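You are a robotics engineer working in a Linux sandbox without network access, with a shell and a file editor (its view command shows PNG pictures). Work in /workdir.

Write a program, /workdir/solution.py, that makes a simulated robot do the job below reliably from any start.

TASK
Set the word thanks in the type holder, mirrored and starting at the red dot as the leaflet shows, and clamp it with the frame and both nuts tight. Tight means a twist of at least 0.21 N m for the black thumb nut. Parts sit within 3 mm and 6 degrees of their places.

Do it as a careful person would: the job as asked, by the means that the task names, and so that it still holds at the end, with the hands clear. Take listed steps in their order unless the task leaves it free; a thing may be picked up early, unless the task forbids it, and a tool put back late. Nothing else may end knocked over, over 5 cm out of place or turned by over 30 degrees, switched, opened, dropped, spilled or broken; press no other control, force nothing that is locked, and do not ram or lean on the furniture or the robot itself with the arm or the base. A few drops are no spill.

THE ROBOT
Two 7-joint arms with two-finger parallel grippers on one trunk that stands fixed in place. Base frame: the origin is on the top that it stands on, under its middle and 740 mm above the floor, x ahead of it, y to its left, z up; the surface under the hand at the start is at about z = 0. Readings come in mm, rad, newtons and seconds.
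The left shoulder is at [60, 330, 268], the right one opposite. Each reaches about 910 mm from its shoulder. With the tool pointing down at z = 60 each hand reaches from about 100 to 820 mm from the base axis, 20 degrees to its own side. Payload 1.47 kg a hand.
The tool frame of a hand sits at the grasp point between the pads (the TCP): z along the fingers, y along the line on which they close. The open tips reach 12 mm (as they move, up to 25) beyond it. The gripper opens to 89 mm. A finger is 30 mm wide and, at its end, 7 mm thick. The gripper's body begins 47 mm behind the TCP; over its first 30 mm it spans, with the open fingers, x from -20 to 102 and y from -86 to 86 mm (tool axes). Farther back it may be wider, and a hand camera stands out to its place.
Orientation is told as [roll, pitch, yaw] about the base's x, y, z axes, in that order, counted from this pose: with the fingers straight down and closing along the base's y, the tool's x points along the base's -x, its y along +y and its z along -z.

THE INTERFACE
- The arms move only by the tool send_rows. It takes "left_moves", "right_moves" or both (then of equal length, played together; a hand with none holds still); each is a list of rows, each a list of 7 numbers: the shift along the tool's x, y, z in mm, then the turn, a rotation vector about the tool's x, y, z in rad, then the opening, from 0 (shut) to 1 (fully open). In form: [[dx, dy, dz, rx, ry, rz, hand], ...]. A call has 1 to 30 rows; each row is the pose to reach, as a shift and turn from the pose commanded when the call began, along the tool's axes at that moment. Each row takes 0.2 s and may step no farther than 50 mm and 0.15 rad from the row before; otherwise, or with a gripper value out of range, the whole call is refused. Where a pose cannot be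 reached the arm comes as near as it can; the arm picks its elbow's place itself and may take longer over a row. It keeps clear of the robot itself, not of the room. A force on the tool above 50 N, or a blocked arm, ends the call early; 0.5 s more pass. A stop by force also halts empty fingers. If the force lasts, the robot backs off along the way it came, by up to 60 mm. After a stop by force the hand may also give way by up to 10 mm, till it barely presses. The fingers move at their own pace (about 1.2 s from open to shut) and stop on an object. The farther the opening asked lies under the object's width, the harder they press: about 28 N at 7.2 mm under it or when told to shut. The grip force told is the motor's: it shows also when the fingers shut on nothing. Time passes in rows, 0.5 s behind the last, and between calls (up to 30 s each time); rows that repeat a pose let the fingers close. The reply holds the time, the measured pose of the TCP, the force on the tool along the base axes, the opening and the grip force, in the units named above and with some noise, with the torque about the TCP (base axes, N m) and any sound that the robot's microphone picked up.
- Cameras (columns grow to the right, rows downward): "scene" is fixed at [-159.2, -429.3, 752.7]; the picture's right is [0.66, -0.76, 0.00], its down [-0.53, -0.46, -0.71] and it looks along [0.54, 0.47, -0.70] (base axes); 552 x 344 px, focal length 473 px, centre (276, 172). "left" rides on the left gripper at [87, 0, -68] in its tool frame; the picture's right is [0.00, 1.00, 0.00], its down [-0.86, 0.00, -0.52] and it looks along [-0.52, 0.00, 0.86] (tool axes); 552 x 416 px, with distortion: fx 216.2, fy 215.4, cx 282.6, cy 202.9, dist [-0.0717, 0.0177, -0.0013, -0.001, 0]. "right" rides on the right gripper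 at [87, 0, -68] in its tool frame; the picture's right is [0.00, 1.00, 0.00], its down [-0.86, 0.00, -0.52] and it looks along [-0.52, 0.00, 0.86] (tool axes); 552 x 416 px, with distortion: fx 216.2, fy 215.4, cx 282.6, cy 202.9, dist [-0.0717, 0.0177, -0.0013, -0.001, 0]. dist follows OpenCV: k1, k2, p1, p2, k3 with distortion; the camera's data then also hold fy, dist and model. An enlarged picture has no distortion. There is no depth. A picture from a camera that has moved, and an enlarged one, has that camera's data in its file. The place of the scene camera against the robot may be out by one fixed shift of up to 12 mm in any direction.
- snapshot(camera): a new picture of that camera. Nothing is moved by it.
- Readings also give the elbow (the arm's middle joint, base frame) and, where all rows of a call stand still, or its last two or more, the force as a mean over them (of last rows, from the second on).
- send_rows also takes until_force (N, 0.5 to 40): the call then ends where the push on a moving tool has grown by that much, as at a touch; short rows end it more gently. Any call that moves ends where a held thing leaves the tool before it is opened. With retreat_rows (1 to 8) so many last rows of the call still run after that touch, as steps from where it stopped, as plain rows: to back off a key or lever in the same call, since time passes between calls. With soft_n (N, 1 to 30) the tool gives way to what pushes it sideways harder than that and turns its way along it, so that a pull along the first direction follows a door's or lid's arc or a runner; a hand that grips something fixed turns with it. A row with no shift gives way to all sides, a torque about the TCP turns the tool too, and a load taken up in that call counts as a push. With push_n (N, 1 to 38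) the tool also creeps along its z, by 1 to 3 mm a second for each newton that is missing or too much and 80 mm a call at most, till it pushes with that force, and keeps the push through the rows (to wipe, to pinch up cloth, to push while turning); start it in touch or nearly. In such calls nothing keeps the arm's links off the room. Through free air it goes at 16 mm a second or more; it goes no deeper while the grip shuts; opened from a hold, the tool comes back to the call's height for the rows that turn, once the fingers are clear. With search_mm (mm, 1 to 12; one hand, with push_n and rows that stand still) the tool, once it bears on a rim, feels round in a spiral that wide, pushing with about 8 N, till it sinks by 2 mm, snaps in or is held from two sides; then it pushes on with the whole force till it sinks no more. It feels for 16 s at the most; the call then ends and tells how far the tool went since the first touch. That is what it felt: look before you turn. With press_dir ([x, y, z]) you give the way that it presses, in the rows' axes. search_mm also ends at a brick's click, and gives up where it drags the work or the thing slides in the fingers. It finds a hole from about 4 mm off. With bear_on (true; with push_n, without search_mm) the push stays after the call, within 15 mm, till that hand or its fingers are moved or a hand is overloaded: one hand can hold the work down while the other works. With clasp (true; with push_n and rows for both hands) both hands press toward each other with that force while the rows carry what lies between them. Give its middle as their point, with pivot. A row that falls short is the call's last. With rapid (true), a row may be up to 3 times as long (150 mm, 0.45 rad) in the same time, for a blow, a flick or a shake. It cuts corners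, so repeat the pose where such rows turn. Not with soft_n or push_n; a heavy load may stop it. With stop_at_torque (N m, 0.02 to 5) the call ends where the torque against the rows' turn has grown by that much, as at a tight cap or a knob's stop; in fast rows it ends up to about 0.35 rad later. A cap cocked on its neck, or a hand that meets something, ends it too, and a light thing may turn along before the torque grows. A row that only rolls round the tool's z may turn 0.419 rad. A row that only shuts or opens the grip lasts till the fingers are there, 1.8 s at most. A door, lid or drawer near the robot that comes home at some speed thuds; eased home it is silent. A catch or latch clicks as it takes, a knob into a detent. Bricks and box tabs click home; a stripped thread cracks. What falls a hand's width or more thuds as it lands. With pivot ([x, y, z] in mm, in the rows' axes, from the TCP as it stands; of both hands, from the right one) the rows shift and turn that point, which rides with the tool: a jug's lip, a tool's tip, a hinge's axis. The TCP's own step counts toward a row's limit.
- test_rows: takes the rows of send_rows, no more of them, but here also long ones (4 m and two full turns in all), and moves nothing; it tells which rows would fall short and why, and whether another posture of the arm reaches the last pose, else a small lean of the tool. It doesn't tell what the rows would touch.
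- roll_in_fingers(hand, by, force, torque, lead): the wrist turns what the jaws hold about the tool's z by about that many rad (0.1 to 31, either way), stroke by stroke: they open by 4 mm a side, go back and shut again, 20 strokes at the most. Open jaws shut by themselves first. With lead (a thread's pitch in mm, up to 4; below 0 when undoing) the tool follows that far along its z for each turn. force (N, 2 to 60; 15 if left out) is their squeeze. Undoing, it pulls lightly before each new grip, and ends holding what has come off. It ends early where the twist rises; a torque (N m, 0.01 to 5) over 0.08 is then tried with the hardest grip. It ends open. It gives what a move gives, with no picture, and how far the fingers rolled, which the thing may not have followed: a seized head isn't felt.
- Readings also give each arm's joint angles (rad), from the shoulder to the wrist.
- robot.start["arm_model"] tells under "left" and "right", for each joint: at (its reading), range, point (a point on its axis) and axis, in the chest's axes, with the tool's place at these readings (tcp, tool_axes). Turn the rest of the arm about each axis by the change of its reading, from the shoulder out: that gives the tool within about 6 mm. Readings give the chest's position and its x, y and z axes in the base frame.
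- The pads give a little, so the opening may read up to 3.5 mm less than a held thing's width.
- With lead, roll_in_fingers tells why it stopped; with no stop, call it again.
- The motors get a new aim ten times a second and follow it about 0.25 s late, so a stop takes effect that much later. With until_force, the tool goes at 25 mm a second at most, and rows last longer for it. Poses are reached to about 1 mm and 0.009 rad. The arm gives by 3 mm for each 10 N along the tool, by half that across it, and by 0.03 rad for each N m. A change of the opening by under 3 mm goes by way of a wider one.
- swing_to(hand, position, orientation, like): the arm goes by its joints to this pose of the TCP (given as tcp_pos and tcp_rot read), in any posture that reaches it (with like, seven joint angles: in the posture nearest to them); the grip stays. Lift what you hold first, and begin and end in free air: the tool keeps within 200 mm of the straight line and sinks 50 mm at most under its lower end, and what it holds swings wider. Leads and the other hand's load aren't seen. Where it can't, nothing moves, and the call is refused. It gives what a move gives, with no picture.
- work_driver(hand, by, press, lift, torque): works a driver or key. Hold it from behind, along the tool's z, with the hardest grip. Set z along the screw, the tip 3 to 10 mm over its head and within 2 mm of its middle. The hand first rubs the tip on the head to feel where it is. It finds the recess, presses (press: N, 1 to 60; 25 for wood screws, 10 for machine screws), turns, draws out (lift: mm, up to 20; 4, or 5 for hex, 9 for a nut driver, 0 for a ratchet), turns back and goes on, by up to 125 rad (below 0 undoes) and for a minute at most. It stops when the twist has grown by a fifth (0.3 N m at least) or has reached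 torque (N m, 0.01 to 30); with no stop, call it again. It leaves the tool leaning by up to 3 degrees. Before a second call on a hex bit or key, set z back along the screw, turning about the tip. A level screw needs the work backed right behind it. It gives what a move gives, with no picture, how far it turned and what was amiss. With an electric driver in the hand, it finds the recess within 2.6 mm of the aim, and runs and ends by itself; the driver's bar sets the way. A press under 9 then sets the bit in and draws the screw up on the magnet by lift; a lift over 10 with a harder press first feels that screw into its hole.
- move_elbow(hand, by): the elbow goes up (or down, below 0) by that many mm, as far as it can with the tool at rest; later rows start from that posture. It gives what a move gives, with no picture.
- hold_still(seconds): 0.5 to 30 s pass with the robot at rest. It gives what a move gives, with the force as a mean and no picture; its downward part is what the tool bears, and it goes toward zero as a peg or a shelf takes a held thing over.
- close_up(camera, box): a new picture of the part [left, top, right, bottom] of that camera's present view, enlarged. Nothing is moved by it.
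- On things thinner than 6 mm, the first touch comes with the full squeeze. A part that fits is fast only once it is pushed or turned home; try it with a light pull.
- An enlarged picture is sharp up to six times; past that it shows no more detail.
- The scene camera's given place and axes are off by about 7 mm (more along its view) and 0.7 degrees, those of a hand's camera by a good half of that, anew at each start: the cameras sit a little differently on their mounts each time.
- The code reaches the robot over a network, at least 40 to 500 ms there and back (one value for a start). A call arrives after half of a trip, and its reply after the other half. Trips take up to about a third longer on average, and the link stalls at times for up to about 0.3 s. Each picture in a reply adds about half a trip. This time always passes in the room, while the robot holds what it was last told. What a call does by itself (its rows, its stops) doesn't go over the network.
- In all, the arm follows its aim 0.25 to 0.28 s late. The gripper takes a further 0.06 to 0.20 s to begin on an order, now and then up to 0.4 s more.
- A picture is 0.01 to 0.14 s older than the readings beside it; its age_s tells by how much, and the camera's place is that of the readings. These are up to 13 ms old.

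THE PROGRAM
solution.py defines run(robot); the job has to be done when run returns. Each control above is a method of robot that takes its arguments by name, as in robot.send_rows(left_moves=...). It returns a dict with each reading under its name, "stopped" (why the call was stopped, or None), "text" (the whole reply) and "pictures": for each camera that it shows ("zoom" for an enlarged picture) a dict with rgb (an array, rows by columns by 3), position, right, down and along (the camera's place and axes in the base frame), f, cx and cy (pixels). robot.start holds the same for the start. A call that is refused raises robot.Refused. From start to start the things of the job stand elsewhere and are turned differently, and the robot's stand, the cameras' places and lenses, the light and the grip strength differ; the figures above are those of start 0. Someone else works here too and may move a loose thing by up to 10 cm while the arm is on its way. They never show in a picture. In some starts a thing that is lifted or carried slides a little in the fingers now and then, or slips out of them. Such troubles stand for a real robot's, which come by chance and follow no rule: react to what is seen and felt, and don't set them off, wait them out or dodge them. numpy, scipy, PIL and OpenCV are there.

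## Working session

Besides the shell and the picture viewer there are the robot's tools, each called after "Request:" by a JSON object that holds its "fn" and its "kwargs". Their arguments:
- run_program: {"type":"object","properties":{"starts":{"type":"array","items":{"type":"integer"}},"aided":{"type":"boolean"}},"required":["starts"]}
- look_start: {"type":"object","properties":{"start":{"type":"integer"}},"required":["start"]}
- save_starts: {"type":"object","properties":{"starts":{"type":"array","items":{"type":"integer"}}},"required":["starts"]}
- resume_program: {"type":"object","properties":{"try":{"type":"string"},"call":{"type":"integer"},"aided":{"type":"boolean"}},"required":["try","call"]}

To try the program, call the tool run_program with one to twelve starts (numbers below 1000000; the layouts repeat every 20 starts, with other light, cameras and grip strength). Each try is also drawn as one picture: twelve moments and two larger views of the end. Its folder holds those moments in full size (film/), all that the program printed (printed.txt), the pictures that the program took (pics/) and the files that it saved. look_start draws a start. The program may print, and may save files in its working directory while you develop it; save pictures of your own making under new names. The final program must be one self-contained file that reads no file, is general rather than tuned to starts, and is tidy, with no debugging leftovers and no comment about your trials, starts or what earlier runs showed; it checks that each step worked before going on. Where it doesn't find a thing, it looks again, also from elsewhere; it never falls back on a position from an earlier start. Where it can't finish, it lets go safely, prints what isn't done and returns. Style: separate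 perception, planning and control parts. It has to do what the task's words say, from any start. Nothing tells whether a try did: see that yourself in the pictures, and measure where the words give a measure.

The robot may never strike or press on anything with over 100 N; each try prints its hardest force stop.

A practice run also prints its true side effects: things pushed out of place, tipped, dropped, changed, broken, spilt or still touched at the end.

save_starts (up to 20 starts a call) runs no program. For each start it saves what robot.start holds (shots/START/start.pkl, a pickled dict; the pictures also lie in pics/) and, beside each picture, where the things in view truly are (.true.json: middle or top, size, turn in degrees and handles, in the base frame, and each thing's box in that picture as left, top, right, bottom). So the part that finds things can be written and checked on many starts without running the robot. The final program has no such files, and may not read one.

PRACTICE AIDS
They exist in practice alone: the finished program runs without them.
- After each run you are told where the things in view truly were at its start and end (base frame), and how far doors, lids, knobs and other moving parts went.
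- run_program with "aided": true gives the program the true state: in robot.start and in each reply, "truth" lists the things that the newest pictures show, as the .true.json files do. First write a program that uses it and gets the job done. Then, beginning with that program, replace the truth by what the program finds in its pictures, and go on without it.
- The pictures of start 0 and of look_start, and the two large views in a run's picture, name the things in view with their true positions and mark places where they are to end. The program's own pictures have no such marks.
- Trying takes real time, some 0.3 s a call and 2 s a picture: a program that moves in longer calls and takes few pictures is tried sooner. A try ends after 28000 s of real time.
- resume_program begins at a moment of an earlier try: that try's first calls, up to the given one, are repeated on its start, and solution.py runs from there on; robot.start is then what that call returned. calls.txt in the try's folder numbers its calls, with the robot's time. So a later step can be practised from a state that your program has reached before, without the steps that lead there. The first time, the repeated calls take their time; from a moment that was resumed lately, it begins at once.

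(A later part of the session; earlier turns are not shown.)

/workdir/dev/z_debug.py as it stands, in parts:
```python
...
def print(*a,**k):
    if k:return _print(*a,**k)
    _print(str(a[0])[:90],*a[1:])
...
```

```bash
cd /workdir; cat src/d_arm.py src/e_plan.py
```

```text
# ======================================================================================
# Planning: the arms
# ======================================================================================

def chain(start, end, radii):
    """Balls (centre and radius) along a line."""
    return np.c_[np.linspace(start, end, len(radii)), radii]


def ball_room(first, second):
    return (length(first[:, None, :3] - second[:, :3]) - first[:, 3:] - second[:, 3]).min()


class Arm:
    """The kinematics of one arm."""

    HAND_BALLS = np.array([(0, 0, -255, 46), (0, 0, -205, 46), (0, 0, -155, 48), (0, 0, -115, 56), (12, 0, -70, 56),
                           (0, -30, -30, 35), (0, 30, -30, 35), (0, -12, 14, 29), (0, 12, 14, 29), (91, 0, -80, 27)])

    def __init__(self, model, chest):
        self.zero = np.array(model["at"])
        self.points = moved(chest, model["point"])
        self.axes = unit(np.array(model["axis"]) @ chest[:3, :3].T)
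        self.tool = chest @ rigid(np.transpose(model["tool_axes"]), model["tcp"])
        self.shoulder = self.points[0]

    def forward(self, joints):
        """The tool's pose, and each joint's place and axis."""
        axes, origin = np.eye(3), np.zeros(3)
        places, directions = np.empty((7, 3)), np.empty((7, 3))
        for i, (point, axis) in enumerate(zip(self.points, self.axes)):
            places[i], directions[i] = axes @ point + origin, axes @ axis
            axes = axes @ spin(axis * (joints[i] - self.zero[i]))
            origin = places[i] - axes @ point
        return rigid(axes, origin) @ self.tool, places, directions

    def first_guess(self, goal):
        reach = moved(goal, (0, 0, -250)) - self.shoulder
        joints = np.array([np.arctan2(reach[1], reach[0]) * self.axes[0, 2], 0, 0, 2, 0, 1.2, 0])
        pose, _, directions = self.forward(joints)
        joints[6] = np.arctan2(np.cross(pose[:3, 0], goal[:3, 0]) @ directions[6],
                               pose[:3, 0] @ goal[:3, 0])
        return joints

    def solve(self, goal, seed=None):
        """Joint angles that reach a pose, with the elbow up or else from a seed; or None."""
        joints, free = (self.first_guess(goal), [0, 1, 3, 4, 5, 6]) if seed is None else (seed.copy(), [*range(7)])
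        for _ in range(40):
            pose, places, directions = self.forward(joints)
            twist = cv2.Rodrigues(goal[:3, :3] @ pose[:3, :3].T)[0].ravel()
            error = np.r_[(goal[:3, 3] - pose[:3, 3]) / 300, twist]
            if length(error) < 0.004:
                if seed is None:
                    joints[[4, 6]] = (joints[[4, 6]] + np.pi) % (2 * np.pi) - np.pi
                return joints
            slopes = np.c_[np.cross(directions, pose[:3, 3] - places) / 300, directions][free]
            step = slopes @ np.linalg.solve(slopes.T @ slopes + 1e-3 * np.eye(6), error)
            joints[free] += step * min(1, 0.35 / abs(step).max())
        return None

    def sway(self, joints):
        """How far the elbow leans out of the upright plane through the shoulder and the wrist."""
        shoulder, _, _, elbow, _, wrist, _ = self.forward(joints)[1]
        return abs((elbow - shoulder) @ unit(np.cross(wrist - shoulder, UP)))

    def righting(self, tool, joints):
        """Postures, close to each other, that lead from one with a leaning elbow to the upright one."""
        upright = self.solve(tool) if self.sway(joints) > 40 else None
        if upright is None or abs(upright - joints)[3:].max() > 1.5:
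            return []
        seeds = np.linspace(joints, upright, int(abs(upright - joints).max() / 0.3) + 2)[1:]
        return list(itertools.takewhile(lambda posture: posture is not None, (self.solve(tool, seed) for seed in seeds)))

    def balls(self, joints):
        """Balls round the column and shoulder, the upper arm, the forearm and the hand, as wide as
        the room that the robot keeps from itself."""
        tool, (shoulder, _, _, elbow, _, wrist, _), axes = self.forward(joints)
        knuckle = wrist + 1.45 * (moved(tool, (0, 0, -250)) - wrist)
        return (np.r_[chain(shoulder * (1, 1, 0) + (14, 0, 0), shoulder, [60] * 9),
                      chain(shoulder - 71 * axes[1], shoulder + 71 * axes[1], [72] * 5)],
                chain(shoulder, elbow, [70] * 6),
                np.r_[chain(elbow, wrist, (75, 55, 48, 46, 42, 50)),
                      chain(wrist - 35 * axes[5], wrist + 35 * axes[5], (42, 42))],
                np.r_[np.c_[moved(tool, self.HAND_BALLS[:, :3]), self.HAND_BALLS[:, 3]], [(*knuckle, 43)]])

    def rooms(self, joints, obstacles, other_arm):
        """How far the forearm is from the obstacles, and the arm from its column and the other arm's balls."""
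        column, upper, forearm, hand = self.balls(joints)
        return np.array([min((obstacle.distance(forearm[:, :3]) - forearm[:, 3]).min() for obstacle in obstacles),
                         min(ball_room(np.r_[forearm, hand], column),
                             ball_room(np.r_[upper, forearm, hand], np.vstack(other_arm)))])

    @staticmethod
    def strain(joints):
        """0 for an easy posture, rising toward the joints' ends; infinite beyond them."""
        excess = np.array([(joints[3] - 2.7) / 0.4, (0.9 - joints[3]) / 0.4,
                           (abs(joints[4]) - 1.2) / 1.2, (0.45 - joints[5]) / 0.35,
                           (abs(joints[6]) - 2.3) / 0.6]).clip(0)
        return np.inf if excess.max() > 1 else float(excess @ excess)


# ======================================================================================
# Planning: grips and moves
# ======================================================================================

FINGER_PLAY = 10.0  # how much wider than a part the fingers open
STAND_OFF = 70.0  # from how far behind a grip the part is looked at
STEEPEST_TOOL = 66.0
LEANS = [turn("y", lean) for lean in (0, -12, 12, -24, 24)]  # of the tool, for seats in a tight place
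CARRY_HEIGHT = 22.0  # low, but so that the finger tips clear a part that has fallen from them
DRAG_LENGTH = 40.0
TRAVEL_HEIGHTS = (110, 0, 150, 200, 270)  # the usual one first
SIDESTEPS = at_height(ring(80, 6)[:, ::-1], 15)
DETOURS = [(-55, 400, 160), (-40, 290, 200), (-25, 240, 220), (0, 240, 200), (25, 240, 200)]  # bearing, radius, height


@dataclass(eq=False)
class Grip:
    """The tool's pose in a part's frame and the width that the fingers close on."""

    tool: np.ndarray
    width: float
    weakness: float = 0.0

    def twins(self, shape):
        """The same grip from each side from which a shape looks the same."""
        return [Grip(yaw @ self.tool, self.width, self.weakness) for yaw in yaws(360 / shape.symmetry)]


@dataclass(eq=False)
class Move:
    """A hand takes a part to its seat or, with a goal, sets it down elsewhere."""

    cost: float
    hand: "Hand"
    grip: Grip
    goal: np.ndarray = None

    def __lt__(self, other):
        return self.cost < other.cost


NO_MOVE = Move(np.inf, None, None)
EASY, HARD = 1.8, 3.5  # costs from which one more move, or several, are worth a thought


def effort(first, last):
    """About how many seconds a swing between two postures takes."""
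    return 0.8 + abs(last - first).max()


def round_shoulder(hand, bearing, radius, height, yaw):
    """An upright tool pose, given from the hand's shoulder; the bearing counts outward."""
    return (shift(*hand.arm.shoulder[:2]) @ turn("z", hand.sign * bearing) @ shift(radius, 0, height)
            @ turn("z", hand.sign * yaw) @ DOWN)


def first_postures(hand):
    """The way to the table while the room is still unknown: close round the shoulder, without turning the wrist."""
    x, y, _ = hand.aim[:3, 3] - hand.arm.shoulder
    outward = hand.sign * np.degrees(np.arctan2(y, x))
    drawn_in = [(outward, 230), (-15, 230)] if outward > -15 else []
    return [np.r_[hand.arm.solve(round_shoulder(hand, bearing, radius, 300, 0))[:6], hand.joints[6]]
            for bearing, radius in (*drawn_in, (-36, 272))]


def setting_grips(shape):
    """Grips from above with which a part can be seated."""
    if shape is NUT:
        width, tips, turns = NUT_FLATS, (4.5, 6.5, 8.5), LEANS
    elif shape is FRAME:
        width, tips, turns = FRAME_WIDTH, (-2.5, 1.2), LEANS[:1]
    else:
        width, tips, turns = TYPE_DEPTH, (16, 20), [lean @ yaw for lean in LEANS[:3] for yaw in yaws(180)]
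    for axes, (rank, tip) in itertools.product(turns, enumerate(tips)):
        tool = shift(z=tip + tip_reach(width)) @ axes @ DOWN
        if shape in TYPES.values():  # the fingers stay clear of the foot and of the letter before
            x, _, z = moved(tool, gripper_shape(width).cloud).T
            tool = shift(shape.corners[:, 0].max() - 3 - x[z < LETTER_HEIGHT].max(), 0, tip - z.min()) @ tool
        yield Grip(tool, width, 0.3 * rank + tilt(axes) / 40)


def side_attitudes(shape):
    """The attitudes in which a part lies on a side, halfway between upside down and upright."""
    return [] if shape is FRAME else [turn("y", 90) @ yaw for yaw in yaws(60 if shape is NUT else 180)]


def grip_faces(shape):
    """Pairs of opposite faces: their middle with y across them, their distance and half sizes."""
    if shape is NUT:
        return [(shift(z=8.5) @ yaw, NUT_FLATS, (3, 5)) for yaw in yaws(30, 180)]
    if shape is FRAME:
        return [(shift(x, y, FRAME_HEIGHT / 2), FRAME_WIDTH - 2 * abs(y), (12, 2))
                for x, y in ((0, 0), (-30, 0), (30, 0), (0, -17), (0, 17))]
    half, body = shape.corners[:, 0].max(), shift(z=(FOOT_HEIGHT + TYPE_HEIGHT) / 2)
    return [(body, TYPE_DEPTH, (half, 11)), (shift(z=FOOT_HEIGHT / 2), FOOT_DEPTH, (half, 6)),
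            (shift(z=TYPE_HEIGHT / 2) @ turn("z", 90), 2 * half, (TYPE_DEPTH / 2, 16)),
            (shift(z=LETTER_HEIGHT / 2) @ turn("x", 90), LETTER_HEIGHT, (half - 2, 8))]


def turning_grips(part, attitude, obstacles):
    """Grips with which a part can be taken as it lies and set down in another attitude."""
    ground = Part(part.shape, attitude).lowest
    for middle, width, (half_x, half_z) in grip_faces(part.shape):
        face = moved(middle, grid(np.linspace(-half_x, half_x, 9), [0], np.linspace(-half_z, half_z, 9)))
        fingers = Shape("fingers", gripper_shape(width + 7).solids[:4])
        for roll in np.arange(0, 360, 7.5):
            tool = middle @ turn("y", roll)
            if max(tilt(pose @ tool @ DOWN) for pose in (part.pose, attitude)) > STEEPEST_TOOL:
                continue
            options = []
            for aside, depth in grid(np.arange(-16, 17, 4), np.arange(-6, 13)):
                pose = tool @ shift(aside, 0, depth - tip_reach(width))
                x, _, z = moved(inverse(pose), face).T
                options.append((np.mean((abs(x) < 14) & (z < tip_reach(width) - 1)) - abs(aside) / 400, pose))
            for cover, pose in sorted(options, key=lambda option: -option[0]):
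                points = moved(pose, fingers.cloud)
                if (cover > 0.18 and moved(attitude, points)[:, 2].min() > ground + 2.5
                        and moved(part.pose, points)[:, 2].min() > 2
                        and Part(fingers, pose).distance(part.shape.cloud).min() > 3
                        and clearance(Part(fingers, part.pose @ pose), obstacles) > 2):
                    yield from (Grip(pose @ yaw, width, 1 - cover) for yaw in yaws(180))
                    break


def dragging_grips(part):
    """Grips of no width: the shut fingers stand in the frame's window, or rest with an edge on a small part."""
    if part.shape is FRAME:
        for x, lean, yaw in itertools.product((-35, 0, 35), (-20, 0, 20), yaws(180)):
            yield Grip(shift(x) @ turn("y", lean) @ yaw @ shift(z=tip_reach(0) + 2 + abs(lean) / 3) @ DOWN, 0)
        return
    points = part.cloud[length((part.cloud - part.middle)[:, :2]) < part.shape.radius / 8 + 6]
    top = points[points[:, 2] > points[:, 2].max() - 1.5].mean(0)
    tips = at_height(rectangle(FINGER_HALF - 2, 6), tip_reach(0))
    for bearing, yaw in itertools.product(yaws(30), yaws(90)):
        axes = bearing @ turn("y", 45) @ yaw @ DOWN
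        corners = moved(axes, tips)
        contact = corners[corners[:, 2] < corners[:, 2].min() + 0.1].mean(0)
        yield Grip(inverse(part.pose) @ shift(*top - contact) @ axes, 0)


class Roadmap:
    """Finds ways that keep an arm and its load clear of everything. A stop is (tool pose, joints)."""

    def __init__(self, hand, obstacles, other_arm, things):
        self.hand, self.arm, self.obstacles, self.other_arm = hand, hand.arm, obstacles, other_arm
        self.barred = []  # poses that the robot has refused
        self.footprints = hand.load and KDTree(np.vstack([part.cloud[:, :2] for part in things]))

    def room(self, joints):
        """The distances from the obstacles and from the robot itself."""
        tool = self.arm.forward(joints)[0]
        least = min(clearance(body.carried(tool), self.obstacles) for body in self.hand.bodies)
        return np.minimum(self.arm.rooms(joints, self.obstacles, self.other_arm), (least, np.inf))

    def free(self, first, last):
        start, end = self.room(first), self.room(last)
        least = np.minimum(start - 2, 0.6 * np.minimum(start, end).clip(0, (20, 10)))
        postures = np.linspace(first, last, int(10 * effort(first, last)))[1:-1]
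        return all(end > least) and all(all(self.room(joints) > least) for joints in postures)

    def hazard(self, first, last):
        """The cost of the length of a leg, and more of that on which the load hangs over other things."""
        if not self.hand.load:
            return 0.0
        track = np.array([self.arm.forward(joints)[0][:2, 3] for joints in np.linspace(first, last, 12)])
        exposed = ramp(self.footprints.query((track[1:] + track[:-1]) / 2)[0], 35, 15)
        return length(np.diff(track, axis=0)) @ (1 + 12 * exposed) / 400

    def stops(self, poses):
        pairs = [(pose, self.arm.solve(pose)) for pose in poses if not any(near(pose, bar, 1, 1) for bar in self.barred)]
        return [(pose, joints) for pose, joints in pairs if joints is not None and self.arm.strain(joints) < np.inf]

    def above(self, pose, joints):
        """The stops straight above one that can be reached from it."""
        poses = [shift(z=rise) @ pose for rise in {max(0.0, z - pose[2, 3]) for z in TRAVEL_HEIGHTS}]
        pairs = [(pose, self.arm.solve(pose, joints)) for pose in poses]
        return [(pose, raised) for pose, raised in pairs if raised is not None and self.free(joints, raised)]

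    def route(self, goal):
        """The quickest way: the hand rises to the first stop, swings to the others and sinks to the goal."""
        hand = self.hand
        detours = [round_shoulder(hand, *detour, yaw) for detour in DETOURS for yaw in (90, 180, 270)]
        detours += [shift(*step) @ pose for step in SIDESTEPS for pose in (hand.aim, goal)]
        ends = self.stops(pose for end in self.stops([goal]) for pose, _ in self.above(*end))
        targets = ends + [stop for stop in self.stops(detours) if min(self.room(stop[1])) > 5]
        stops = targets + self.above(hand.aim, hand.joints)
        climbs = [abs(pose[2, 3] - TRAVEL_HEIGHTS[0]) / 100 for pose, _ in stops]
        queue, reached = [(0.0, climbs[index], [index]) for index in range(len(targets), len(stops))], set()
        while queue and ends:
            _, spent, way = heapq.heappop(queue)
            joints = stops[way[-1]][1]
            if way[-1] in reached or len(way) > 1 and not self.free(stops[way[-2]][1], joints):
                continue
            if way[-1] < len(ends):
                return [stops[index] for index in way]
            reached.add(way[-1])
            for index, (_, posture) in enumerate(targets):
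                total = spent + effort(joints, posture) + self.hazard(joints, posture)
                rest = climbs[index] if index < len(ends) else effort(posture, ends[0][1])
                heapq.heappush(queue, (total + rest, total, way + [index]))
        raise NoWay(f"no free way for the {hand.side} hand")

    def lowest(self, tool, joints):
        """The height to which the tool can sink from a pose to carry its load low."""
        spare = self.hand.load.carried(tool).lowest - BOARD_TOP - CARRY_HEIGHT
        steps = int(np.ceil(spare / 12))
        for _ in range(steps):
            lower = shift(z=-spare / steps) @ tool
            joints = self.arm.solve(lower, joints)
            if joints is None or min(self.room(joints)) < 12:
                break
            tool = lower
        return tool[2, 3]

    def trail(self, goal, stride):
        """Tool poses a stride apart along the route to a goal; a load keeps as low as it can."""
        stops = self.route(goal)
        postures = [stops[0][1]]
        for (start, first), (end, last) in zip(stops, stops[1:]):
            steps = max(apart(start, end)[0] / stride, abs(last - first).max() / 0.1)
            postures += list(np.linspace(first, last, int(1.2 * steps) + 2)[1:])
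        poses = np.array([self.arm.forward(joints)[0] for joints in postures])
        if self.hand.load:
            order = np.arange(len(poses))
            slopes = stride * (abs(order[:, None] - order) - 1).clip(0)
            heights = ([self.lowest(*stop) for stop in zip(poses, postures)] - slopes).max(1)
            poses[:, 2, 3] = np.minimum(poses[:, 2, 3], heights)
        return [*poses, goal]


class Planner:
    """Chooses hands, grips, free places and routes."""

    def __init__(self, scene, hands):
        self.scene, self.hands = scene, hands
        self.failures = []  # (hand, tool pose) of grips that did not work

    def obstacles(self, but=None):
        return [part for part in (self.scene.board, *self.scene.fixtures, *self.scene.things(but)) if part]

    def other(self, hand):
        return next(other for other in self.hands if other is not hand)

    @lru_cache(maxsize=None)
    def parking(self, hand):
        """The free pose that keeps a hand farthest out of the other one's way."""
        bodies = [Part(hand_shape(FULL_GAP), round_shoulder(hand, bearing, 245, 220, yaw))
                  for bearing in range(-10, 51, 5) for yaw in range(60, 301, 30)]
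        return max(bodies, key=lambda body: (min(20, clearance(body, self.scene.fixtures)),
                                             (hand.sign * body.cloud[:, 1]).min())).pose

    @lru_cache(maxsize=None)
    def parked(self, hand):
        return hand.arm.balls(hand.arm.solve(self.parking(hand)))

    def cost(self, hand, tool, gaps, but=None):
        """How awkward a tool pose is; infinite where it cannot be reached or something is in the way."""
        bodies = [Part(hand_shape(round(gap)), tool) for gap in gaps]
        room = min(clearance(body, self.obstacles(but)) for body in bodies)
        joints = hand.arm.solve(tool) if room > 0.5 else None
        if joints is None:
            return np.inf
        rooms = np.minimum(hand.arm.rooms(joints, self.scene.fixtures, self.parked(self.other(hand))),
                           (clearance(bodies[0], self.scene.fixtures), 30))
        crowding = 0.5 / room + (1 - min(rooms) / 30) ** 2 if min(rooms) > 0 else np.inf
        crossing = max(0.0, 100 - hand.sign * tool[1, 3]) / 800
        failures = sum(other is hand and near(tool, pose, 15, 20) for other, pose in self.failures)
        turning = abs(joints - hand.joints).max() / 30
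        slant = tilt(tool @ DOWN) / 200 + 0.4 * ramp(tilt(tool @ NOMINAL_MOUNT @ DOWN), 50, 70)
        return hand.arm.strain(joints) + crowding + crossing + turning + failures + slant

    def grip_cost(self, hand, pose, grip, but=None):
        """The cost of holding a part at a pose with a grip, and of the way there."""
        tool, wide = pose @ grip.tool, grip.width + FINGER_PLAY
        cost = self.cost(hand, tool, (wide, grip.width), but)
        return cost if cost == np.inf else max(cost, self.cost(hand, tool @ shift(z=-STAND_OFF), (wide,), but))

    def seating(self, hand, grip, seat, but=None):
        """(cost, twin) for the easiest way to fill a seat with a part held by a grip."""
        return min(((self.grip_cost(hand, self.scene.holder.pose @ twin.pose, grip, but), twin)
                    for twin in seat.twins()), key=lambda pair: pair[0])

    def picks(self, part, grips, count):
        """For each hand the easiest moves that take a part with one of the grips, sorted by cost."""
        moves = []
        for hand in self.hands:
            own = [Move(grip.weakness + self.grip_cost(hand, part.pose, grip, part), hand, grip) for grip in grips]
            moves += sorted(own)[:count]
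        return sorted(move for move in moves if move.cost < np.inf)

    def seatings(self, seat, but):
        """The easiest moves that fill a seat, not counting the taking of the part."""
        moves = sorted(Move(grip.weakness + self.seating(hand, grip, seat, but)[0], hand, grip)
                       for hand in self.hands for grip in setting_grips(seat.shape))
        return [move for move in moves[:16] if move.cost < np.inf]

    def seating_move(self, part, seatings):
        best = NO_MOVE
        for move in seatings:
            if move.cost < best.cost and tilt(part.pose) < UPRIGHT:
                best = min(best, *(Move(move.cost + self.grip_cost(move.hand, part.pose, grip, part), move.hand, grip)
                                   for grip in move.grip.twins(part.shape)))
        return best

    def free_places(self, hand, shape, but=None):
        """Some places on the board with room round them: handy for a hand, then for both."""
        places = moved(self.scene.board.pose, grid(np.arange(-110, 91, 20), np.arange(-260, 261, 20), [RAIL_TOP - 2]))
        room = np.min([part.distance(places) for part in (*self.scene.fixtures, *self.scene.things(but))], 0)
        merit = np.where(room < min(35, shape.radius + 10), -np.inf, room.clip(max=70))
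        own, other = (abs(length((places - each.arm.shoulder)[:, :2]) - 380) / 6 for each in (hand, self.other(hand)))
        for stretch in (own, own, own, np.maximum(own, other), np.maximum(own, other)):
            if merit.max() > -np.inf:
                place = places[np.argmax(merit - stretch)]
                merit[length(places - place) < 70] = -np.inf
                yield place

    def set_downs(self, hand, shape, grip, attitude, but=None):
        """Poses at which a hand can set a part down in an attitude, the easy ones first."""
        goals = [rested(shape, yaw @ attitude, place, BOARD_TOP)
                 for place in self.free_places(hand, shape, but) for yaw in yaws(30)]
        goals = [(self.grip_cost(hand, goal.pose, grip, but), goal.pose) for goal in goals
                 if clearance(goal, self.scene.fixtures + self.scene.things(but)) > 5]
        return [pose for cost, pose in sorted(goals, key=itemgetter(0)) if cost < np.inf]

    def turning_move(self, part, attitude, sequel=None):
        """Sets a part down in an attitude, if possible so that the move which the sequel plans is easy."""
        best, good_enough = NO_MOVE, EASY
        for move in self.picks(part, list(turning_grips(part, attitude, self.obstacles(part))), 3):
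            for goal in self.set_downs(move.hand, part.shape, move.grip, attitude, part)[:12]:
                after = min(HARD, sequel(Part(part.shape, goal)).cost) if sequel else 0
                best = min(best, Move(max(move.cost, after) + 0.5, move.hand, move.grip, goal))
                good_enough += 0.06
                if best.cost < max(move.cost, good_enough) + 0.6:
                    return best
        return best

    def dragging_move(self, part):
        """Draws a part toward more room with the shut fingers."""
        walls = [self.scene.holder, *self.scene.fixtures]
        least = min(0.0, clearance(part, [self.scene.board, *walls]))
        steps = [step for step in ring(DRAG_LENGTH, 16)
                 if all(clearance(part.carried(shift(*share * step, 2)), [self.scene.board, *walls]) > least
                        for share in (0.3, 0.6, 1))]
        steps.sort(key=lambda step: -min(wall.distance(part.middle + (*step, 0)) for wall in walls))
        moves = self.picks(part, list(dragging_grips(part)), 8)
        for step, move in itertools.product(steps, moves):
            goal = shift(*step) @ part.pose
            if self.grip_cost(move.hand, goal, move.grip, part) < np.inf:
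                return Move(HARD + move.cost, move.hand, move.grip, goal)
        return NO_MOVE

    def next_move(self, part, seat):
        """Takes a part to its seat. Where that is not easy, stands it or else lays it in a free place."""
        seatings = self.seatings(seat, part)
        if not seatings:
            raise Setback(f"no hand can reach the seat of the {seat.shape.name}")
        to_seat, stand_up = partial(self.seating_move, seatings=seatings), partial(self.turning_move, attitude=np.eye(4))
        best = to_seat(part)
        if best.cost > EASY:
            best = min(best, stand_up(part, sequel=part.shape is seat.shape and to_seat))
        as_it_lies = [rigid(part.pose[:3, :3])] if tilt(part.pose) > UPRIGHT and part.shape is not FRAME else []
        for attitude in side_attitudes(part.shape) + as_it_lies:
            if best.cost > HARD:
                best = min(best, self.turning_move(part, attitude, stand_up))
        if best.cost > HARD + 1:
            best = min(best, self.dragging_move(part))
        if best.cost == np.inf:
            raise Setback(f"no hand can reach the {part.shape.name} where it is")
        return best

    def strokes(self, nut):
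        """(hand, tool pose, degrees): where and how far a hand can turn a seated nut in one stroke."""
        options = []
        for hand, lean in itertools.product(self.hands, LEANS):
            tools = [nut.pose @ shift(z=7 + tip_reach(NUT_FLATS)) @ DOWN @ yaw @ lean for yaw in yaws(15)]
            costs = [self.grip_cost(hand, tool, Grip(np.eye(4), NUT_FLATS + 4)) + tilt(lean) / 40 for tool in tools] * 2
            options += [(max(costs[first:first + steps + 1]) + 4 / steps, hand, tools[first], 15 * steps)
                        for first in range(0, 24, 2) for steps in range(2, 11, 2)]
        cost, *stroke = min(options, key=lambda option: option[0])
        if cost == np.inf:
            raise Setback("no hand has room to turn the nut")
        return stroke

    def lift(self, hand):
        """The pose to which a hand lifts what it has taken: straight up, or back where that is roomier."""
        return max((shift(z=CARRY_HEIGHT) @ hand.aim, shift(z=5) @ hand.aim @ shift(z=-50)),
                   key=lambda tool: min(10, *(clearance(body.carried(tool), self.obstacles()) for body in hand.bodies)))

    def roadmap(self, hand):
        other = self.other(hand)
        return Roadmap(hand, self.obstacles(), other.arm.balls(other.joints), self.scene.things())
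```

```bash
cd /workdir; cat src/f_hand.py
```

```text
# ======================================================================================
# Control: one hand
# ======================================================================================

def paced(poses, stride):
    """The way along poses, without the first, in steps of a stride (mm and degrees) at most."""
    way = []
    for start, end in zip(poses, poses[1:]):
        steps = int(max(np.array(apart(start, end)) / (stride, min(8, stride)))) + 1
        way += [between(start, end, (step + 1) / steps) for step in range(steps)]
    return way


class Hand:
    """Moves one arm by rows, keeps track of its commanded pose and takes its pictures."""

    MOST_ROWS = 30

    def __init__(self, robot, side):
        start = robot.start
        self.robot, self.side, self.reading = robot, side, start
        self.arm = Arm(start["arm_model"][side], rigid(np.transpose(start["chest axes"]), start["chest position"]))
        self.sign = float(np.sign(self.arm.shoulder[1]))
        self.camera = Camera(start["pictures"][side])
        self.aim, self.opening, self.settled = self.pose, self.gap, False
        self.load = None  # the held part, in the tool's frame
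        self.source = None  # the pose at which that part was taken

    def value(self, name):
        return self.reading[f"{self.side}_{name}"]

    @property
    def pose(self):
        return rigid(Rotation.from_euler("xyz", self.value("tcp_rot")).as_matrix(), self.value("tcp_pos")) @ DOWN

    @property
    def gap(self):
        return self.value("finger_gap")

    @property
    def joints(self):
        return np.array(self.value("joint angles"))

    @property
    def bodies(self):
        """The hand and its load, in the tool's frame."""
        return [Part(hand_shape(round(self.gap)), np.eye(4))] + [self.load] * bool(self.load)

    @property
    def grip(self):
        return Grip(inverse(self.load.pose), self.gap)

    def note(self, reply, aim):
        """Takes in the reply to a move; tells why the move ended early, or None."""
        self.reading, self.settled = reply, False
        short = "out of reach" in reply["text"] and not near(self.pose, aim, 2, 1)
        reason = reply["stopped"] or ("out of reach" if short else None)
        self.aim = self.pose if reason else aim
        if self.load and (self.gap < self.opening + 3 or "left the tool" in reply["text"]):
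            lost, self.load = self.load, None
            raise Setback(f"the {lost.shape.name} has slipped out of the fingers")
        return reason

    def insist(self, reason):
        if reason:
            raise Setback(f"the {self.side} hand's move ended early ({reason})")

    def send(self, poses, **options):
        """Plays one row for each pose; tells why that ended early, or None."""
        share = float(np.clip(self.opening / FULL_GAP, 0, 1))
        for first in range(0, len(poses), self.MOST_ROWS):
            batch = poses[first:first + self.MOST_ROWS]
            rows = [[*to_step(inverse(self.aim) @ pose).tolist(), share] for pose in batch]
            reason = self.note(self.robot.send_rows(**{f"{self.side}_moves": rows}, **options), batch[-1])
            if reason:
                return reason
        return None

    def swing(self, goal, joints):
        """Goes by the joints to a pose, in the given posture."""
        orientation = Rotation.from_matrix((goal @ DOWN)[:3, :3]).as_euler("xyz")
        self.insist(self.note(self.robot.swing_to(hand=self.side, position=goal[:3, 3].tolist(),
                                                  orientation=orientation.tolist(), like=joints.tolist()), goal))

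    def right_elbow(self):
        """Rows let the elbow wander sideways, where it may meet the room. Short swings bring it back."""
        with suppress(self.robot.Refused):
            for joints in self.arm.righting(self.aim, self.joints):
                self.swing(self.aim, joints)

    def follow(self, poses, stride):
        way = paced([self.aim, *poses], stride)
        for first in range(0, len(way), 8):
            self.insist(self.send(way[first:first + 8]))
            self.right_elbow()

    def move(self, goal, stride=30.0):
        if not near(self.aim, goal, 0.05, 0.05):
            self.insist(self.send(paced([self.aim, goal], stride)))

    def feel(self, goal, force, stride=2.0):
        """Moves gently toward a goal; tells whether a touch ended that early."""
        return self.send(paced([self.aim, goal], stride), until_force=force) is not None

    def press(self, poses, force, normal, **options):
        """Plays rows while pressing on a surface with the given normal."""
        self.send(poses, push_n=force, press_dir=(-normal @ self.aim[:3, :3]).tolist(), **options)
        self.aim = self.pose

    def screw(self, axis, degrees, torque, stride):
        """Turns the tool down a thread that points along an axis; tells whether the twist has reached the torque."""
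        inward = -axis @ self.aim[:3, :3]
        goal = self.aim @ rigid(spin(np.radians(degrees) * inward), THREAD_PITCH * degrees / 360 * inward)
        preload = min(0.0, float(axis @ self.value("wrist_torque")))
        reason = self.send(paced([self.aim, goal], stride), stop_at_torque=torque - preload)
        if reason and "torque" not in reason:
            self.insist(reason)
        return bool(reason)

    def trim(self, goal, tolerance=0.4, lever=30.0):
        """Corrects the command until the measured pose is the goal."""
        for _ in range(5):
            self.rest()
            error = to_step(inverse(self.pose) @ goal)
            if max(length(error[:2]), abs(error[2]) / 2, lever * abs(error[5])) < tolerance:
                break
            self.move(self.aim @ from_step(0.8 * error))

    def set_gap(self, gap):
        if abs(self.opening - gap) > 2.5:
            self.opening = gap
            self.send([self.aim])

    def rest(self):
        if not self.settled:
            self.note(self.robot.hold_still(seconds=0.5), self.aim)
            self.settled = True

    def view(self, box):
        reply = self.robot.close_up(camera=self.side, box=box)
        view = View(reply["pictures"]["zoom"], self.camera, self.gap)
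        self.camera.compare(view.reported_tool, self.pose)
        return view

    def look(self, points, margin):
        """An enlarged picture round the points."""
        self.rest()
        return self.view(self.camera.box(self.pose, points, margin))

    def overview(self):
        self.rest()
        return self.view([0, 0, *map(int, self.camera.size)])
```

```bash
cd /workdir; cat src/g_job.py
```

```text
# ======================================================================================
# Control: the job
# ======================================================================================

SQUEEZE = 12.0  # how much narrower than a part the fingers are told to close
SNUG_TWIST = 0.12  # N m; tells that a nut has come down on the frame
TIGHT_TWISTS = (0.35, 0.3, 0.26, 0.24)  # N m; the lower ones are for fingers that slip before the first
CARRY_STRIDE = 14.0
MOST_SETBACKS = 8
LOOKOUTS = [(300, 170, 180, 10), (290, 160, 90, 0), (270, 170, 10, 10), (290, 200, 250, 10)]  # x, y, yaw, pitch


def height_over(tool, hand):
    return (hand.pose - tool)[2, 3]


class Job:
    """Looks, moves and checks, step by step."""

    def __init__(self, robot):
        self.robot = robot
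        self.hands = [Hand(robot, side) for side in ("left", "right")]
        self.scene = Scene([hand.arm.shoulder for hand in self.hands])
        self.planner = Planner(self.scene, self.hands)
        self.lookouts = itertools.cycle(LOOKOUTS)
        self.tight = []  # the seats whose nuts are tight

    # ---- getting about ----

    def travel(self, hand, goal):
        """Swings an empty, upright hand to a goal. Any other one keeps to a trail, by rows."""
        hand.right_elbow()
        roadmap = self.planner.roadmap(hand)
        if hand.load or max(tilt(pose @ DOWN) for pose in (hand.aim, goal)) > 20:
            stride = CARRY_STRIDE if hand.load else 30
            return hand.follow(roadmap.trail(goal, stride), 1.3 * stride)
        while True:
            (start, _), *stops = roadmap.route(goal)
            hand.move(start, stride=20)
            try:
                for pose, joints in stops:
                    hand.swing(pose, joints)
            except self.robot.Refused:
                roadmap.barred.append(pose)
            else:
                return hand.move(goal, stride=15)

    def park(self, hand):
        place = self.planner.parking(hand)
        if not near(hand.aim, place, 10, 10):
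            self.travel(hand, place)

    def innermost_first(self):
        return sorted(self.hands, key=lambda hand: hand.sign * hand.aim[1, 3])

    def make_room_for(self, hand):
        self.park(self.planner.other(hand))

    # ---- looking ----

    def prepare(self):
        """Brings the hands over the table and finds each camera's place on its hand."""
        for hand in self.innermost_first():
            hand.set_gap(TYPE_DEPTH)
            for joints in first_postures(hand):
                hand.swing(hand.arm.forward(joints)[0], joints)
        for hand in self.hands:
            self.travel(hand, shift(*hand.aim[:3, 3]) @ turn("z", hand.sign * 90) @ DOWN)
            views = []
            for gap in (TYPE_DEPTH, FULL_GAP):
                hand.set_gap(gap)
                views.append(hand.look(moved(hand.pose, finger_outline(gap).edges[:, :3]), 10))
            calibrate(views)

    def survey(self):
        """Looks over the whole table with both hands and notes where everything is."""
        scene = self.scene
        x, y, yaw, pitch = next(self.lookouts)
        for hand in self.innermost_first():
            self.travel(hand, shift(x, hand.sign * y, 300) @ turn("z", hand.sign * yaw) @ turn("y", pitch) @ DOWN)
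            hand.set_gap(FULL_GAP)
        views = [hand.overview() for hand in self.hands]
        if not scene.board:
            quality, board = find_board(views)
            if quality < LIKELY:
                raise Setback("the board was not found")
            scene.board = board
        scene.loose = []
        self.find_holder(views)
        self.check_next_seat()
        if FRAME_SEAT not in scene.seated:
            self.find_frame(views)
        for thorough, own_side in itertools.product((False, True), (True, False)):
            for hand, view in zip(self.hands, views):
                self.find_small_things(hand, view, own_side, thorough)

    def find_holder(self, overviews):
        """Finds the holder. Its ends are told apart by the red dot or, once known, by its last pose."""
        scene, known = self.scene, self.scene.holder
        if known:
            with suppress(Setback):
                return self.measure_holder(*self.hands)
        first_yaw = heading(known.pose) @ turn("z", -90) if known else np.eye(4)
        for rough in spot_bars(overviews, known.shape if known else HOLDER, shift(z=BOARD_TOP) @ first_yaw)[:3]:
            views = [hand.look(rough.corners, 15) for hand in self.hands]
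            quality, holder = max((settle_holder([view], rough, scene.board) for view in views), key=itemgetter(0))
            ends = turned_about(holder, (0, 180))
            redness = [max(dot_redness(view, end) for view in views) for end in ends]
            if quality > LIKELY and (known or abs(redness[0] - redness[1]) > 0.12):
                scene.holder = holder if known else ends[np.argmax(redness)]
                return None
        raise Setback("the holder with its red dot was not found")

    def check_next_seat(self):
        """Notes a part that has reached its seat in spite of a setback."""
        scene = self.scene
        for seat, hand in itertools.product(SEATS[len(scene.seated):][:1], self.hands):
            if part := self.look_in_seat(hand, seat):
                return scene.fill(seat, part if seat.shape is NUT else seat.carried(scene.holder.pose))
        return None

    def nearest_first(self, part):
        return sorted(self.hands, key=lambda hand: length(hand.aim[:3, 3] - part.middle))

    def find_frame(self, overviews):
        level = (spot_bars(overviews, FRAME, shift(z=height))[0] for height in (RAIL_TOP, BOARD_TOP))
        for rough in itertools.chain(level, *(spot_blue_bars(view, self.scene.fixtures) for view in overviews)):
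            if any(self.inspect(hand, rough) for hand in self.nearest_first(rough)):
                return

    def find_small_things(self, hand, overview, own_side, thorough):
        """Takes a close look at each spot on one side of the table that no known thing explains.
        A thorough search, for a part that is still missing, takes in the holder and the frame too."""
        def known():
            small = [part for part in scene.loose if part.shape is not FRAME] + scene.contents()
            return scene.fixtures + (small if thorough else scene.things())

        scene = self.scene
        for place in spot_small_things(overview, known())[:16]:
            wanted = scene.unaccounted() and not (thorough and scene.count([*TYPES.values(), NUT]) >= len(SEATS) - 1)
            if wanted and (hand.sign * place[1] > 0) == own_side and overview.shows(place[None], known(), 4)[0]:
                view = hand.look(place[None], 42)
                rounds = itertools.islice(small_guesses(place, view.eye, scene), 2 + thorough)
                quality, part = recognise(view, rounds, scene)
                if quality > LIKELY and all(other.distance(part.middle) > 2 for other in scene.things()):
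                    scene.loose.append(part)

    def inspect(self, hand, part):
        """Looks at the place of a loose part; gives what is there now, or None."""
        scene = self.scene
        scene.forget(part)
        view = hand.look(part.corners, 18)
        if part.shape is FRAME:
            rounds = frame_guesses(part)
        else:
            own_rank = 0 if tilt(part.pose) < UPRIGHT else 1
            rounds = (groups + [[part]] if rank == own_rank else groups
                      for rank, groups in enumerate(small_guesses(part.middle, view.eye, scene)))
        quality, seen = recognise(view, rounds, scene)
        if quality < LIKELY:
            return None
        twins = [twin for twin in seen.twins() + turned_about(seen, (180,))
                 if score(twin, [view], scene.things()) > score(seen, [view], scene.things()) - 0.1]
        return scene.replace(part, most_like(part.pose, twins))

    def sees(self, hand, part):
        """Whether a loose part is in its place."""
        views, others = [hand.look(part.corners, 10)], self.scene.things(part)
        return score(fit(part, views, others=others), views, others) > 0.8 * LIKELY

    def find(self, shape):
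        """A loose part of a shape; else a fallen type, which may turn out to be it."""
        for _ in range(5):
            parts = [part for part in self.scene.loose if part.shape is shape]
            if shape in TYPES.values() and not parts:
                parts = [part for part in self.scene.loose if part.shape in TYPES.values() and tilt(part.pose) > UPRIGHT]
            if parts:
                return min(parts, key=lambda part: tilt(part.pose))
            self.survey()
        raise Setback(f"the {shape.name} was not found")

    def measure_holder(self, *hands):
        def measure(hand):
            view = hand.look(scene.holder.corners, 8)
            others = scene.loose + ([hand.load.carried(view.tool)] if hand.load else [])
            return settle_holder([view], scene.holder, scene.board, others)

        scene = self.scene
        quality, holder = max(map(measure, hands), key=itemgetter(0))
        if quality < LIKELY:
            raise Setback("the holder is no longer where it was")
        scene.holder = holder

    def measure_load(self, hand):
        """Finds how the held part sits in the fingers now; tells whether that worked."""
        quality, load = seen_in_fingers(hand.look(hand.load.carried(hand.pose).corners, 8), hand.load)
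        if quality > LIKELY:
            hand.load = load
        return quality > LIKELY

    def look_in_seat(self, hand, seat, rises=None):
        """The part that sits in a seat, or one of the rises above it; or None."""
        holder = self.scene.assembly(but=seat)
        if rises is None:
            rises = np.linspace(0, THREAD_LENGTH, 3) if seat.shape is NUT else (0,)
        places = [seat.carried(holder.pose @ shift(z=rise)) for rise in rises]
        view = hand.look(places[0].corners, 12)
        turns = range(-15, 15, 5) if seat.shape is NUT else (0,)
        found = [best_match([view], turned_about(place, turns), 3, [holder], SAME_LEVEL) for place in places]
        miss, quality, part = min(((length(part.middle - place.middle), quality, part)
                                   for place, (quality, part) in zip(places, found)), key=itemgetter(0))
        if quality < LIKELY or miss > 2.8:
            return None
        return places[0] if seat.shape is FRAME else part

    def confirm(self, hand, seat, rises=None):
        part = self.look_in_seat(hand, seat, rises)
        if not part:
            raise Setback(f"the {seat.shape.name} does not sit in its place")
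        self.scene.fill(seat, part)

    # ---- taking and setting down ----

    def fetch(self, seat):
        """Gets the part for a seat into a hand, held so that it can be seated; gives the hand."""
        failures = self.planner.failures
        for _ in range(14):
            part = self.find(seat.shape)
            move = self.planner.next_move(part, seat)
            self.make_room_for(move.hand)
            failures.append((move.hand, part.pose @ move.grip.tool))
            try:
                part = self.approach(part, move)
            except NoWay:
                continue
            if part and not move.grip.width:
                self.drag(part, move)
                continue
            if part:
                self.pick(move.hand, part, move.grip)
                if move.goal is not None:
                    self.set_down(move.hand, move.goal)
            failures.pop()
            if move.hand.load:
                return move.hand
        raise Setback(f"the {seat.shape.name} could not be taken")

    def approach(self, part, move):
        """Brings the hand over a part and looks; gives the part if the move still suits it, or None."""
        hand, grip = move.hand, move.grip
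        hand.set_gap(grip.width + FINGER_PLAY)
        self.travel(hand, part.pose @ grip.tool @ shift(z=-STAND_OFF))
        seen = self.inspect(hand, part)
        suits = (seen and abs(seen.shape.corners - part.shape.corners).max() < 1 and near(seen.pose, part.pose, 6, 10)
                 and (seen.shape is part.shape or move.goal is not None)
                 and self.planner.grip_cost(hand, seen.pose, grip, seen) < np.inf)
        return seen if suits else None

    def drag(self, part, move):
        """Draws a part out of a tight place with the tips of the shut fingers."""
        hand, tool = move.hand, part.pose @ move.grip.tool
        step = shift(*(move.goal - part.pose)[:2, 3])
        hand.set_gap(0)
        hand.move(shift(z=8) @ tool, stride=10)
        hand.feel(shift(z=-5) @ tool, 3, stride=1)
        hand.press(paced([hand.aim, step @ hand.aim], 4), 5, UP)
        hand.move(hand.aim @ shift(z=-STAND_OFF), stride=15)
        self.inspect(hand, self.scene.replace(part, part.carried(step)))

    def reach_in(self, hand, goal, part=None):
        """Brings the open fingers round a part, after a last look whether it is still there."""
        hand.move(goal @ shift(z=-28), stride=15)
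        hand.trim(goal @ shift(z=-28), 1.0)
        if part and not self.sees(hand, part):
            raise Setback(f"the {part.shape.name} is no longer where it was")
        if hand.feel(hand.aim @ shift(z=28), 8, stride=4):
            raise Setback("the fingers met something on their way")
        hand.trim(goal, 0.8)

    def pick(self, hand, part, grip):
        self.reach_in(hand, part.pose @ grip.tool, part)
        hand.set_gap(grip.width - SQUEEZE)
        if not -4.5 < hand.gap - grip.width < 2:
            hand.set_gap(hand.gap + FINGER_PLAY)
            raise Setback(f"the fingers missed the {part.shape.name}")
        self.scene.forget(part)
        hand.load = max(Part(part.shape, inverse(grip.tool)).twins(), key=lambda twin: abs(twin.pose[1, 1]))
        hand.source = hand.load.carried(hand.pose).pose
        hand.move(self.planner.lift(hand), stride=10)

    def release(self, hand):
        """Opens the fingers and backs off; gives the part as it was left."""
        part, hand.load = hand.load.carried(hand.pose), None
        hand.set_gap(hand.gap + FINGER_PLAY + 2)
        hand.move(hand.aim @ shift(z=-STAND_OFF), stride=15)
        return part

    def set_down(self, hand, goal):
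        tool = goal @ inverse(hand.load.pose)
        self.travel(hand, shift(z=CARRY_HEIGHT) @ tool)
        self.measure_load(hand)
        if self.planner.grip_cost(hand, goal, hand.grip) < HARD:
            hand.move(shift(z=CARRY_HEIGHT) @ goal @ hand.grip.tool, stride=8)
        self.inspect(hand, self.put_down(hand))

    def put_down(self, hand):
        """Lowers the load until it rests, and lets go; gives the part as it was left."""
        height = hand.load.carried(hand.aim).lowest
        if not hand.feel(shift(z=min(0.0, BOARD_TOP + 4 - height)) @ hand.aim, 6, stride=4):
            hand.feel(shift(z=-BOARD_TOP - 6) @ hand.aim, 4, stride=1)
        return self.release(hand)

    def let_go(self, hand):
        """Draws a hand back and sets down whatever it still holds."""
        with suppress(Setback):
            if hand.aim[2, 3] < 100:
                hand.move(hand.aim @ shift(z=-45), stride=8)
        if hand.load:
            for goal in [*self.planner.set_downs(hand, hand.load.shape, hand.grip, np.eye(4))[:3], hand.source]:
                with suppress(NoWay):
                    return self.set_down(hand, goal)
            self.put_down(hand)
        return None

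    # ---- seating ----

    def raised(self, hand, rise):
        """A hand's commanded pose, shifted along the holder's studs."""
        return shift(*rise * self.scene.holder.pose[:3, 2]) @ hand.aim

    def hover(self, hand, seat, offset):
        """Holds the load at an offset from its seat and measures it and the holder there.
        Gives the tool pose for any offset from the seat, along the holder's axes."""
        def tool_for(x=0.0, y=0.0, z=0.0):
            return self.scene.holder.pose @ shift(x, y, z) @ twin.pose @ inverse(hand.load.pose)

        cost, twin = self.planner.seating(hand, hand.grip, seat.carried(shift(z=2)))
        twin = most_like(twin.pose, seat.twins())
        if cost == np.inf:
            raise Setback(f"the {seat.shape.name} cannot be seated as it is held")
        self.travel(hand, tool_for(*offset))
        if not self.measure_load(hand):
            raise Setback(f"the {seat.shape.name} does not sit in the fingers as it should")
        self.measure_holder(hand)
        return tool_for

    def seat_letter(self, hand, seat):
        """Lowers the type into the pocket a little off the row, then slides it up to it."""
        packed, over_wall = (POCKET_LENGTH - ROW_LENGTH) / 2, WALL_TOP - PLATE_TOP + 3
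        for _ in range(4):
            tool_for = self.hover(hand, seat, (-3.5, 0, LETTER_HEIGHT + 10))
            hand.move(tool_for(-3.5, 0, LETTER_HEIGHT + 4), stride=10)
            if not hand.feel(tool_for(-3.5, 0, over_wall), 6, stride=4):
                hand.feel(tool_for(-0.3, 0, over_wall), 6)
                hand.trim(tool_for(-0.3, 0, over_wall), 0.9)
                hand.feel(self.raised(hand, -over_wall - 1), 8, stride=1.5)
                hand.rest()
                if height_over(tool_for(), hand) < 2.2:
                    hand.feel(tool_for(packed + 0.8), 6, stride=0.7)
                    hand.move(tool_for(packed - 0.2))
                    return self.release(hand)
            hand.move(self.raised(hand, 15), stride=10)
        raise Setback(f"the {seat.shape.name} does not go into the holder")

    def seat_frame(self, hand, seat):
        """Lowers the frame's window over the letters and its holes over the studs."""
        over_letters = PLATE_TOP + LETTER_HEIGHT - BOSS_TOP + 2
        for _ in range(6):
            tool_for = self.hover(hand, seat, (0, 0, over_letters + 8))
            hand.move(tool_for(z=over_letters), stride=4)
            hand.trim(tool_for(z=over_letters), 0.7, lever=STUD_X)
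            hand.feel(self.raised(hand, -over_letters - 1), 7, stride=1.2)
            hand.rest()
            if height_over(tool_for(), hand) < 2.5:
                return self.release(hand)
            hand.move(tool_for(z=over_letters), stride=4)
        raise Setback("the frame does not go over the letters")

    def seat_nut(self, hand, seat):
        """Feels the nut onto its stud and slides it down to the thread."""
        for _ in range(4):
            tool_for = self.hover(hand, seat, (0, 0, NUT_HEIGHT + 18))
            hand.move(tool_for(z=NUT_HEIGHT + 2), stride=5)
            hand.trim(tool_for(z=NUT_HEIGHT + 2), 0.8)
            hand.feel(self.raised(hand, THREAD_LENGTH - NUT_HEIGHT - 2.5), 6, stride=1)
            if height_over(tool_for(z=THREAD_LENGTH), hand) > 3:
                hand.press([hand.aim] * 10, 8, self.scene.holder.pose[:3, 2], search_mm=3)
            if height_over(tool_for(z=THREAD_LENGTH), hand) < 3:
                return self.release(hand)
            hand.move(self.raised(hand, 12), stride=5)
        raise Setback("the nut does not go onto its stud")

    def fill(self, seat):
        hand = self.fetch(seat)
        {FRAME: self.seat_frame, NUT: self.seat_nut}.get(seat.shape, self.seat_letter)(hand, seat)
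        self.confirm(hand, seat)

    def tighten(self, seat):
        """Runs a nut down stroke by stroke with a light grip, then twists it tight with the hardest."""
        scene = self.scene
        nut = Part(NUT, rigid(scene.seated[seat].pose[:3, :3], seat.pose[:3, 3]))
        hand, start, degrees = self.planner.strokes(nut.carried(scene.holder.pose))
        self.make_room_for(hand)
        hand.set_gap(NUT_FLATS + FINGER_PLAY)
        self.travel(hand, start @ shift(z=-STAND_OFF))
        on_holder = inverse(scene.holder.pose) @ start
        self.measure_holder(hand)
        start = scene.holder.pose @ on_holder
        self.reach_in(hand, start)

        def stroke(gap, degrees, torque, stride):
            hand.move(start)
            hand.set_gap(gap)
            if abs(hand.gap - NUT_FLATS) > 2.5:
                raise Setback("the fingers missed the nut")
            reached = hand.screw(scene.holder.pose[:3, 2], degrees, torque, stride)
            hand.set_gap(NUT_FLATS + FINGER_PLAY - 2)
            return reached

        strokes = range(int(1.5 * THREAD_LENGTH / THREAD_PITCH * 360 / degrees))
        tight = any(any(stroke(NUT_FLATS - 4.5, degrees, SNUG_TWIST, 8) for _ in strokes) and stroke(0, 30, torque, 1.2)
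                    for torque in TIGHT_TWISTS)
        hand.move(hand.aim @ shift(z=-STAND_OFF), stride=15)
        if not tight:
            raise Setback("the nut has not come down tight")
        scene.fill(seat, nut.carried(scene.holder.pose))
        self.measure_holder(hand)
        self.confirm(hand, seat, rises=(0,))
        self.tight.append(seat)

    def work(self):
        for hand in self.hands:
            self.let_go(hand)
        if not self.scene.board:
            self.prepare()
        self.survey()
        for seat in SEATS:
            if seat not in self.scene.seated:
                self.fill(seat)
            if seat in NUT_SEATS and seat not in self.tight:
                self.tighten(seat)

    def withdraw(self):
        """Empties the hands and takes them clear, as far as that can be done."""
        for hand in self.hands:
            with suppress(Setback, self.robot.Refused):
                self.let_go(hand)
            with suppress(Setback, self.robot.Refused):
                if hand.load:
                    self.put_down(hand)
                if self.scene.board:
                    self.park(hand)

    def undone(self):
        return ([f"the {seat.shape.name} is not in its place" for seat in SEATS if seat not in self.scene.seated]
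                + ["a nut is not tight" for seat in NUT_SEATS if seat not in self.tight])


def run(robot):
    job = Job(robot)
    setbacks = Counter()  # for each stage of the job
    while job.undone() and setbacks[len(job.undone())] < MOST_SETBACKS:
        try:
            job.work()
        except (Setback, robot.Refused) as setback:
            print(f"Setback: {setback}.")
            setbacks[len(job.undone())] += 1
    job.withdraw()
    print("Not done: " + "; ".join(job.undone()) + "." if job.undone() else "The word is set and clamped.")
```

```bash
cd /workdir; cp -r src bak/src_034pre; awk 'length>120{print FILENAME":"FNR": "length}' src/*.py; cat dev/ed.py; cat src/*.py > /tmp/all.py; python3 -m pyflakes /tmp/all.py 2>&1 | head; python3 - <<'E'
import re,ast
s=open('/tmp/all.py').read()
t=ast.parse(s)
names=set()
for n in ast.walk(t):
    if isinstance(n,(ast.FunctionDef,ast.ClassDef)):names.add(n.name)
    if isinstance(n,ast.Name) and n.id.isupper():names.add(n.id)
    if isinstance(n,ast.alias):names.add(n.asname or n.name)
for n in sorted(names):
    c=len(re.findall(r'\b'+re.escape(n)+r'\b',s))
    if c<2:print(n,c)
E
```

```text
src/b_shapes.py:216: 133
src/b_shapes.py:255: 122
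src/c_see.py:386: 121
src/d_arm.py:74: 121
src/e_plan.py:172: 121
src/e_plan.py:359: 121
src/g_job.py:178: 121
def rep(f,a,b):
    p='/workdir/'+(f if '/' in f else 'src/'+f);s=open(p).read()
    assert s.count(a)==1,(f,s.count(a),a[:60])
    open(p,'w').write(s.replace(a,b))
def cut(f,a,b,new):
    "replace from a up to (not including) b; b=None: to the end"
    p='/workdir/'+(f if '/' in f else 'src/'+f);s=open(p).read()
    assert s.count(a)==1,(f,s.count(a),a[:60])
    i=s.index(a);j=len(s) if b is None else s.index(b,i+1)
    open(p,'w').write(s[:i]+new+s[j:])
python3.13: No module named pyflakes
__lt__ 1
run 1
```

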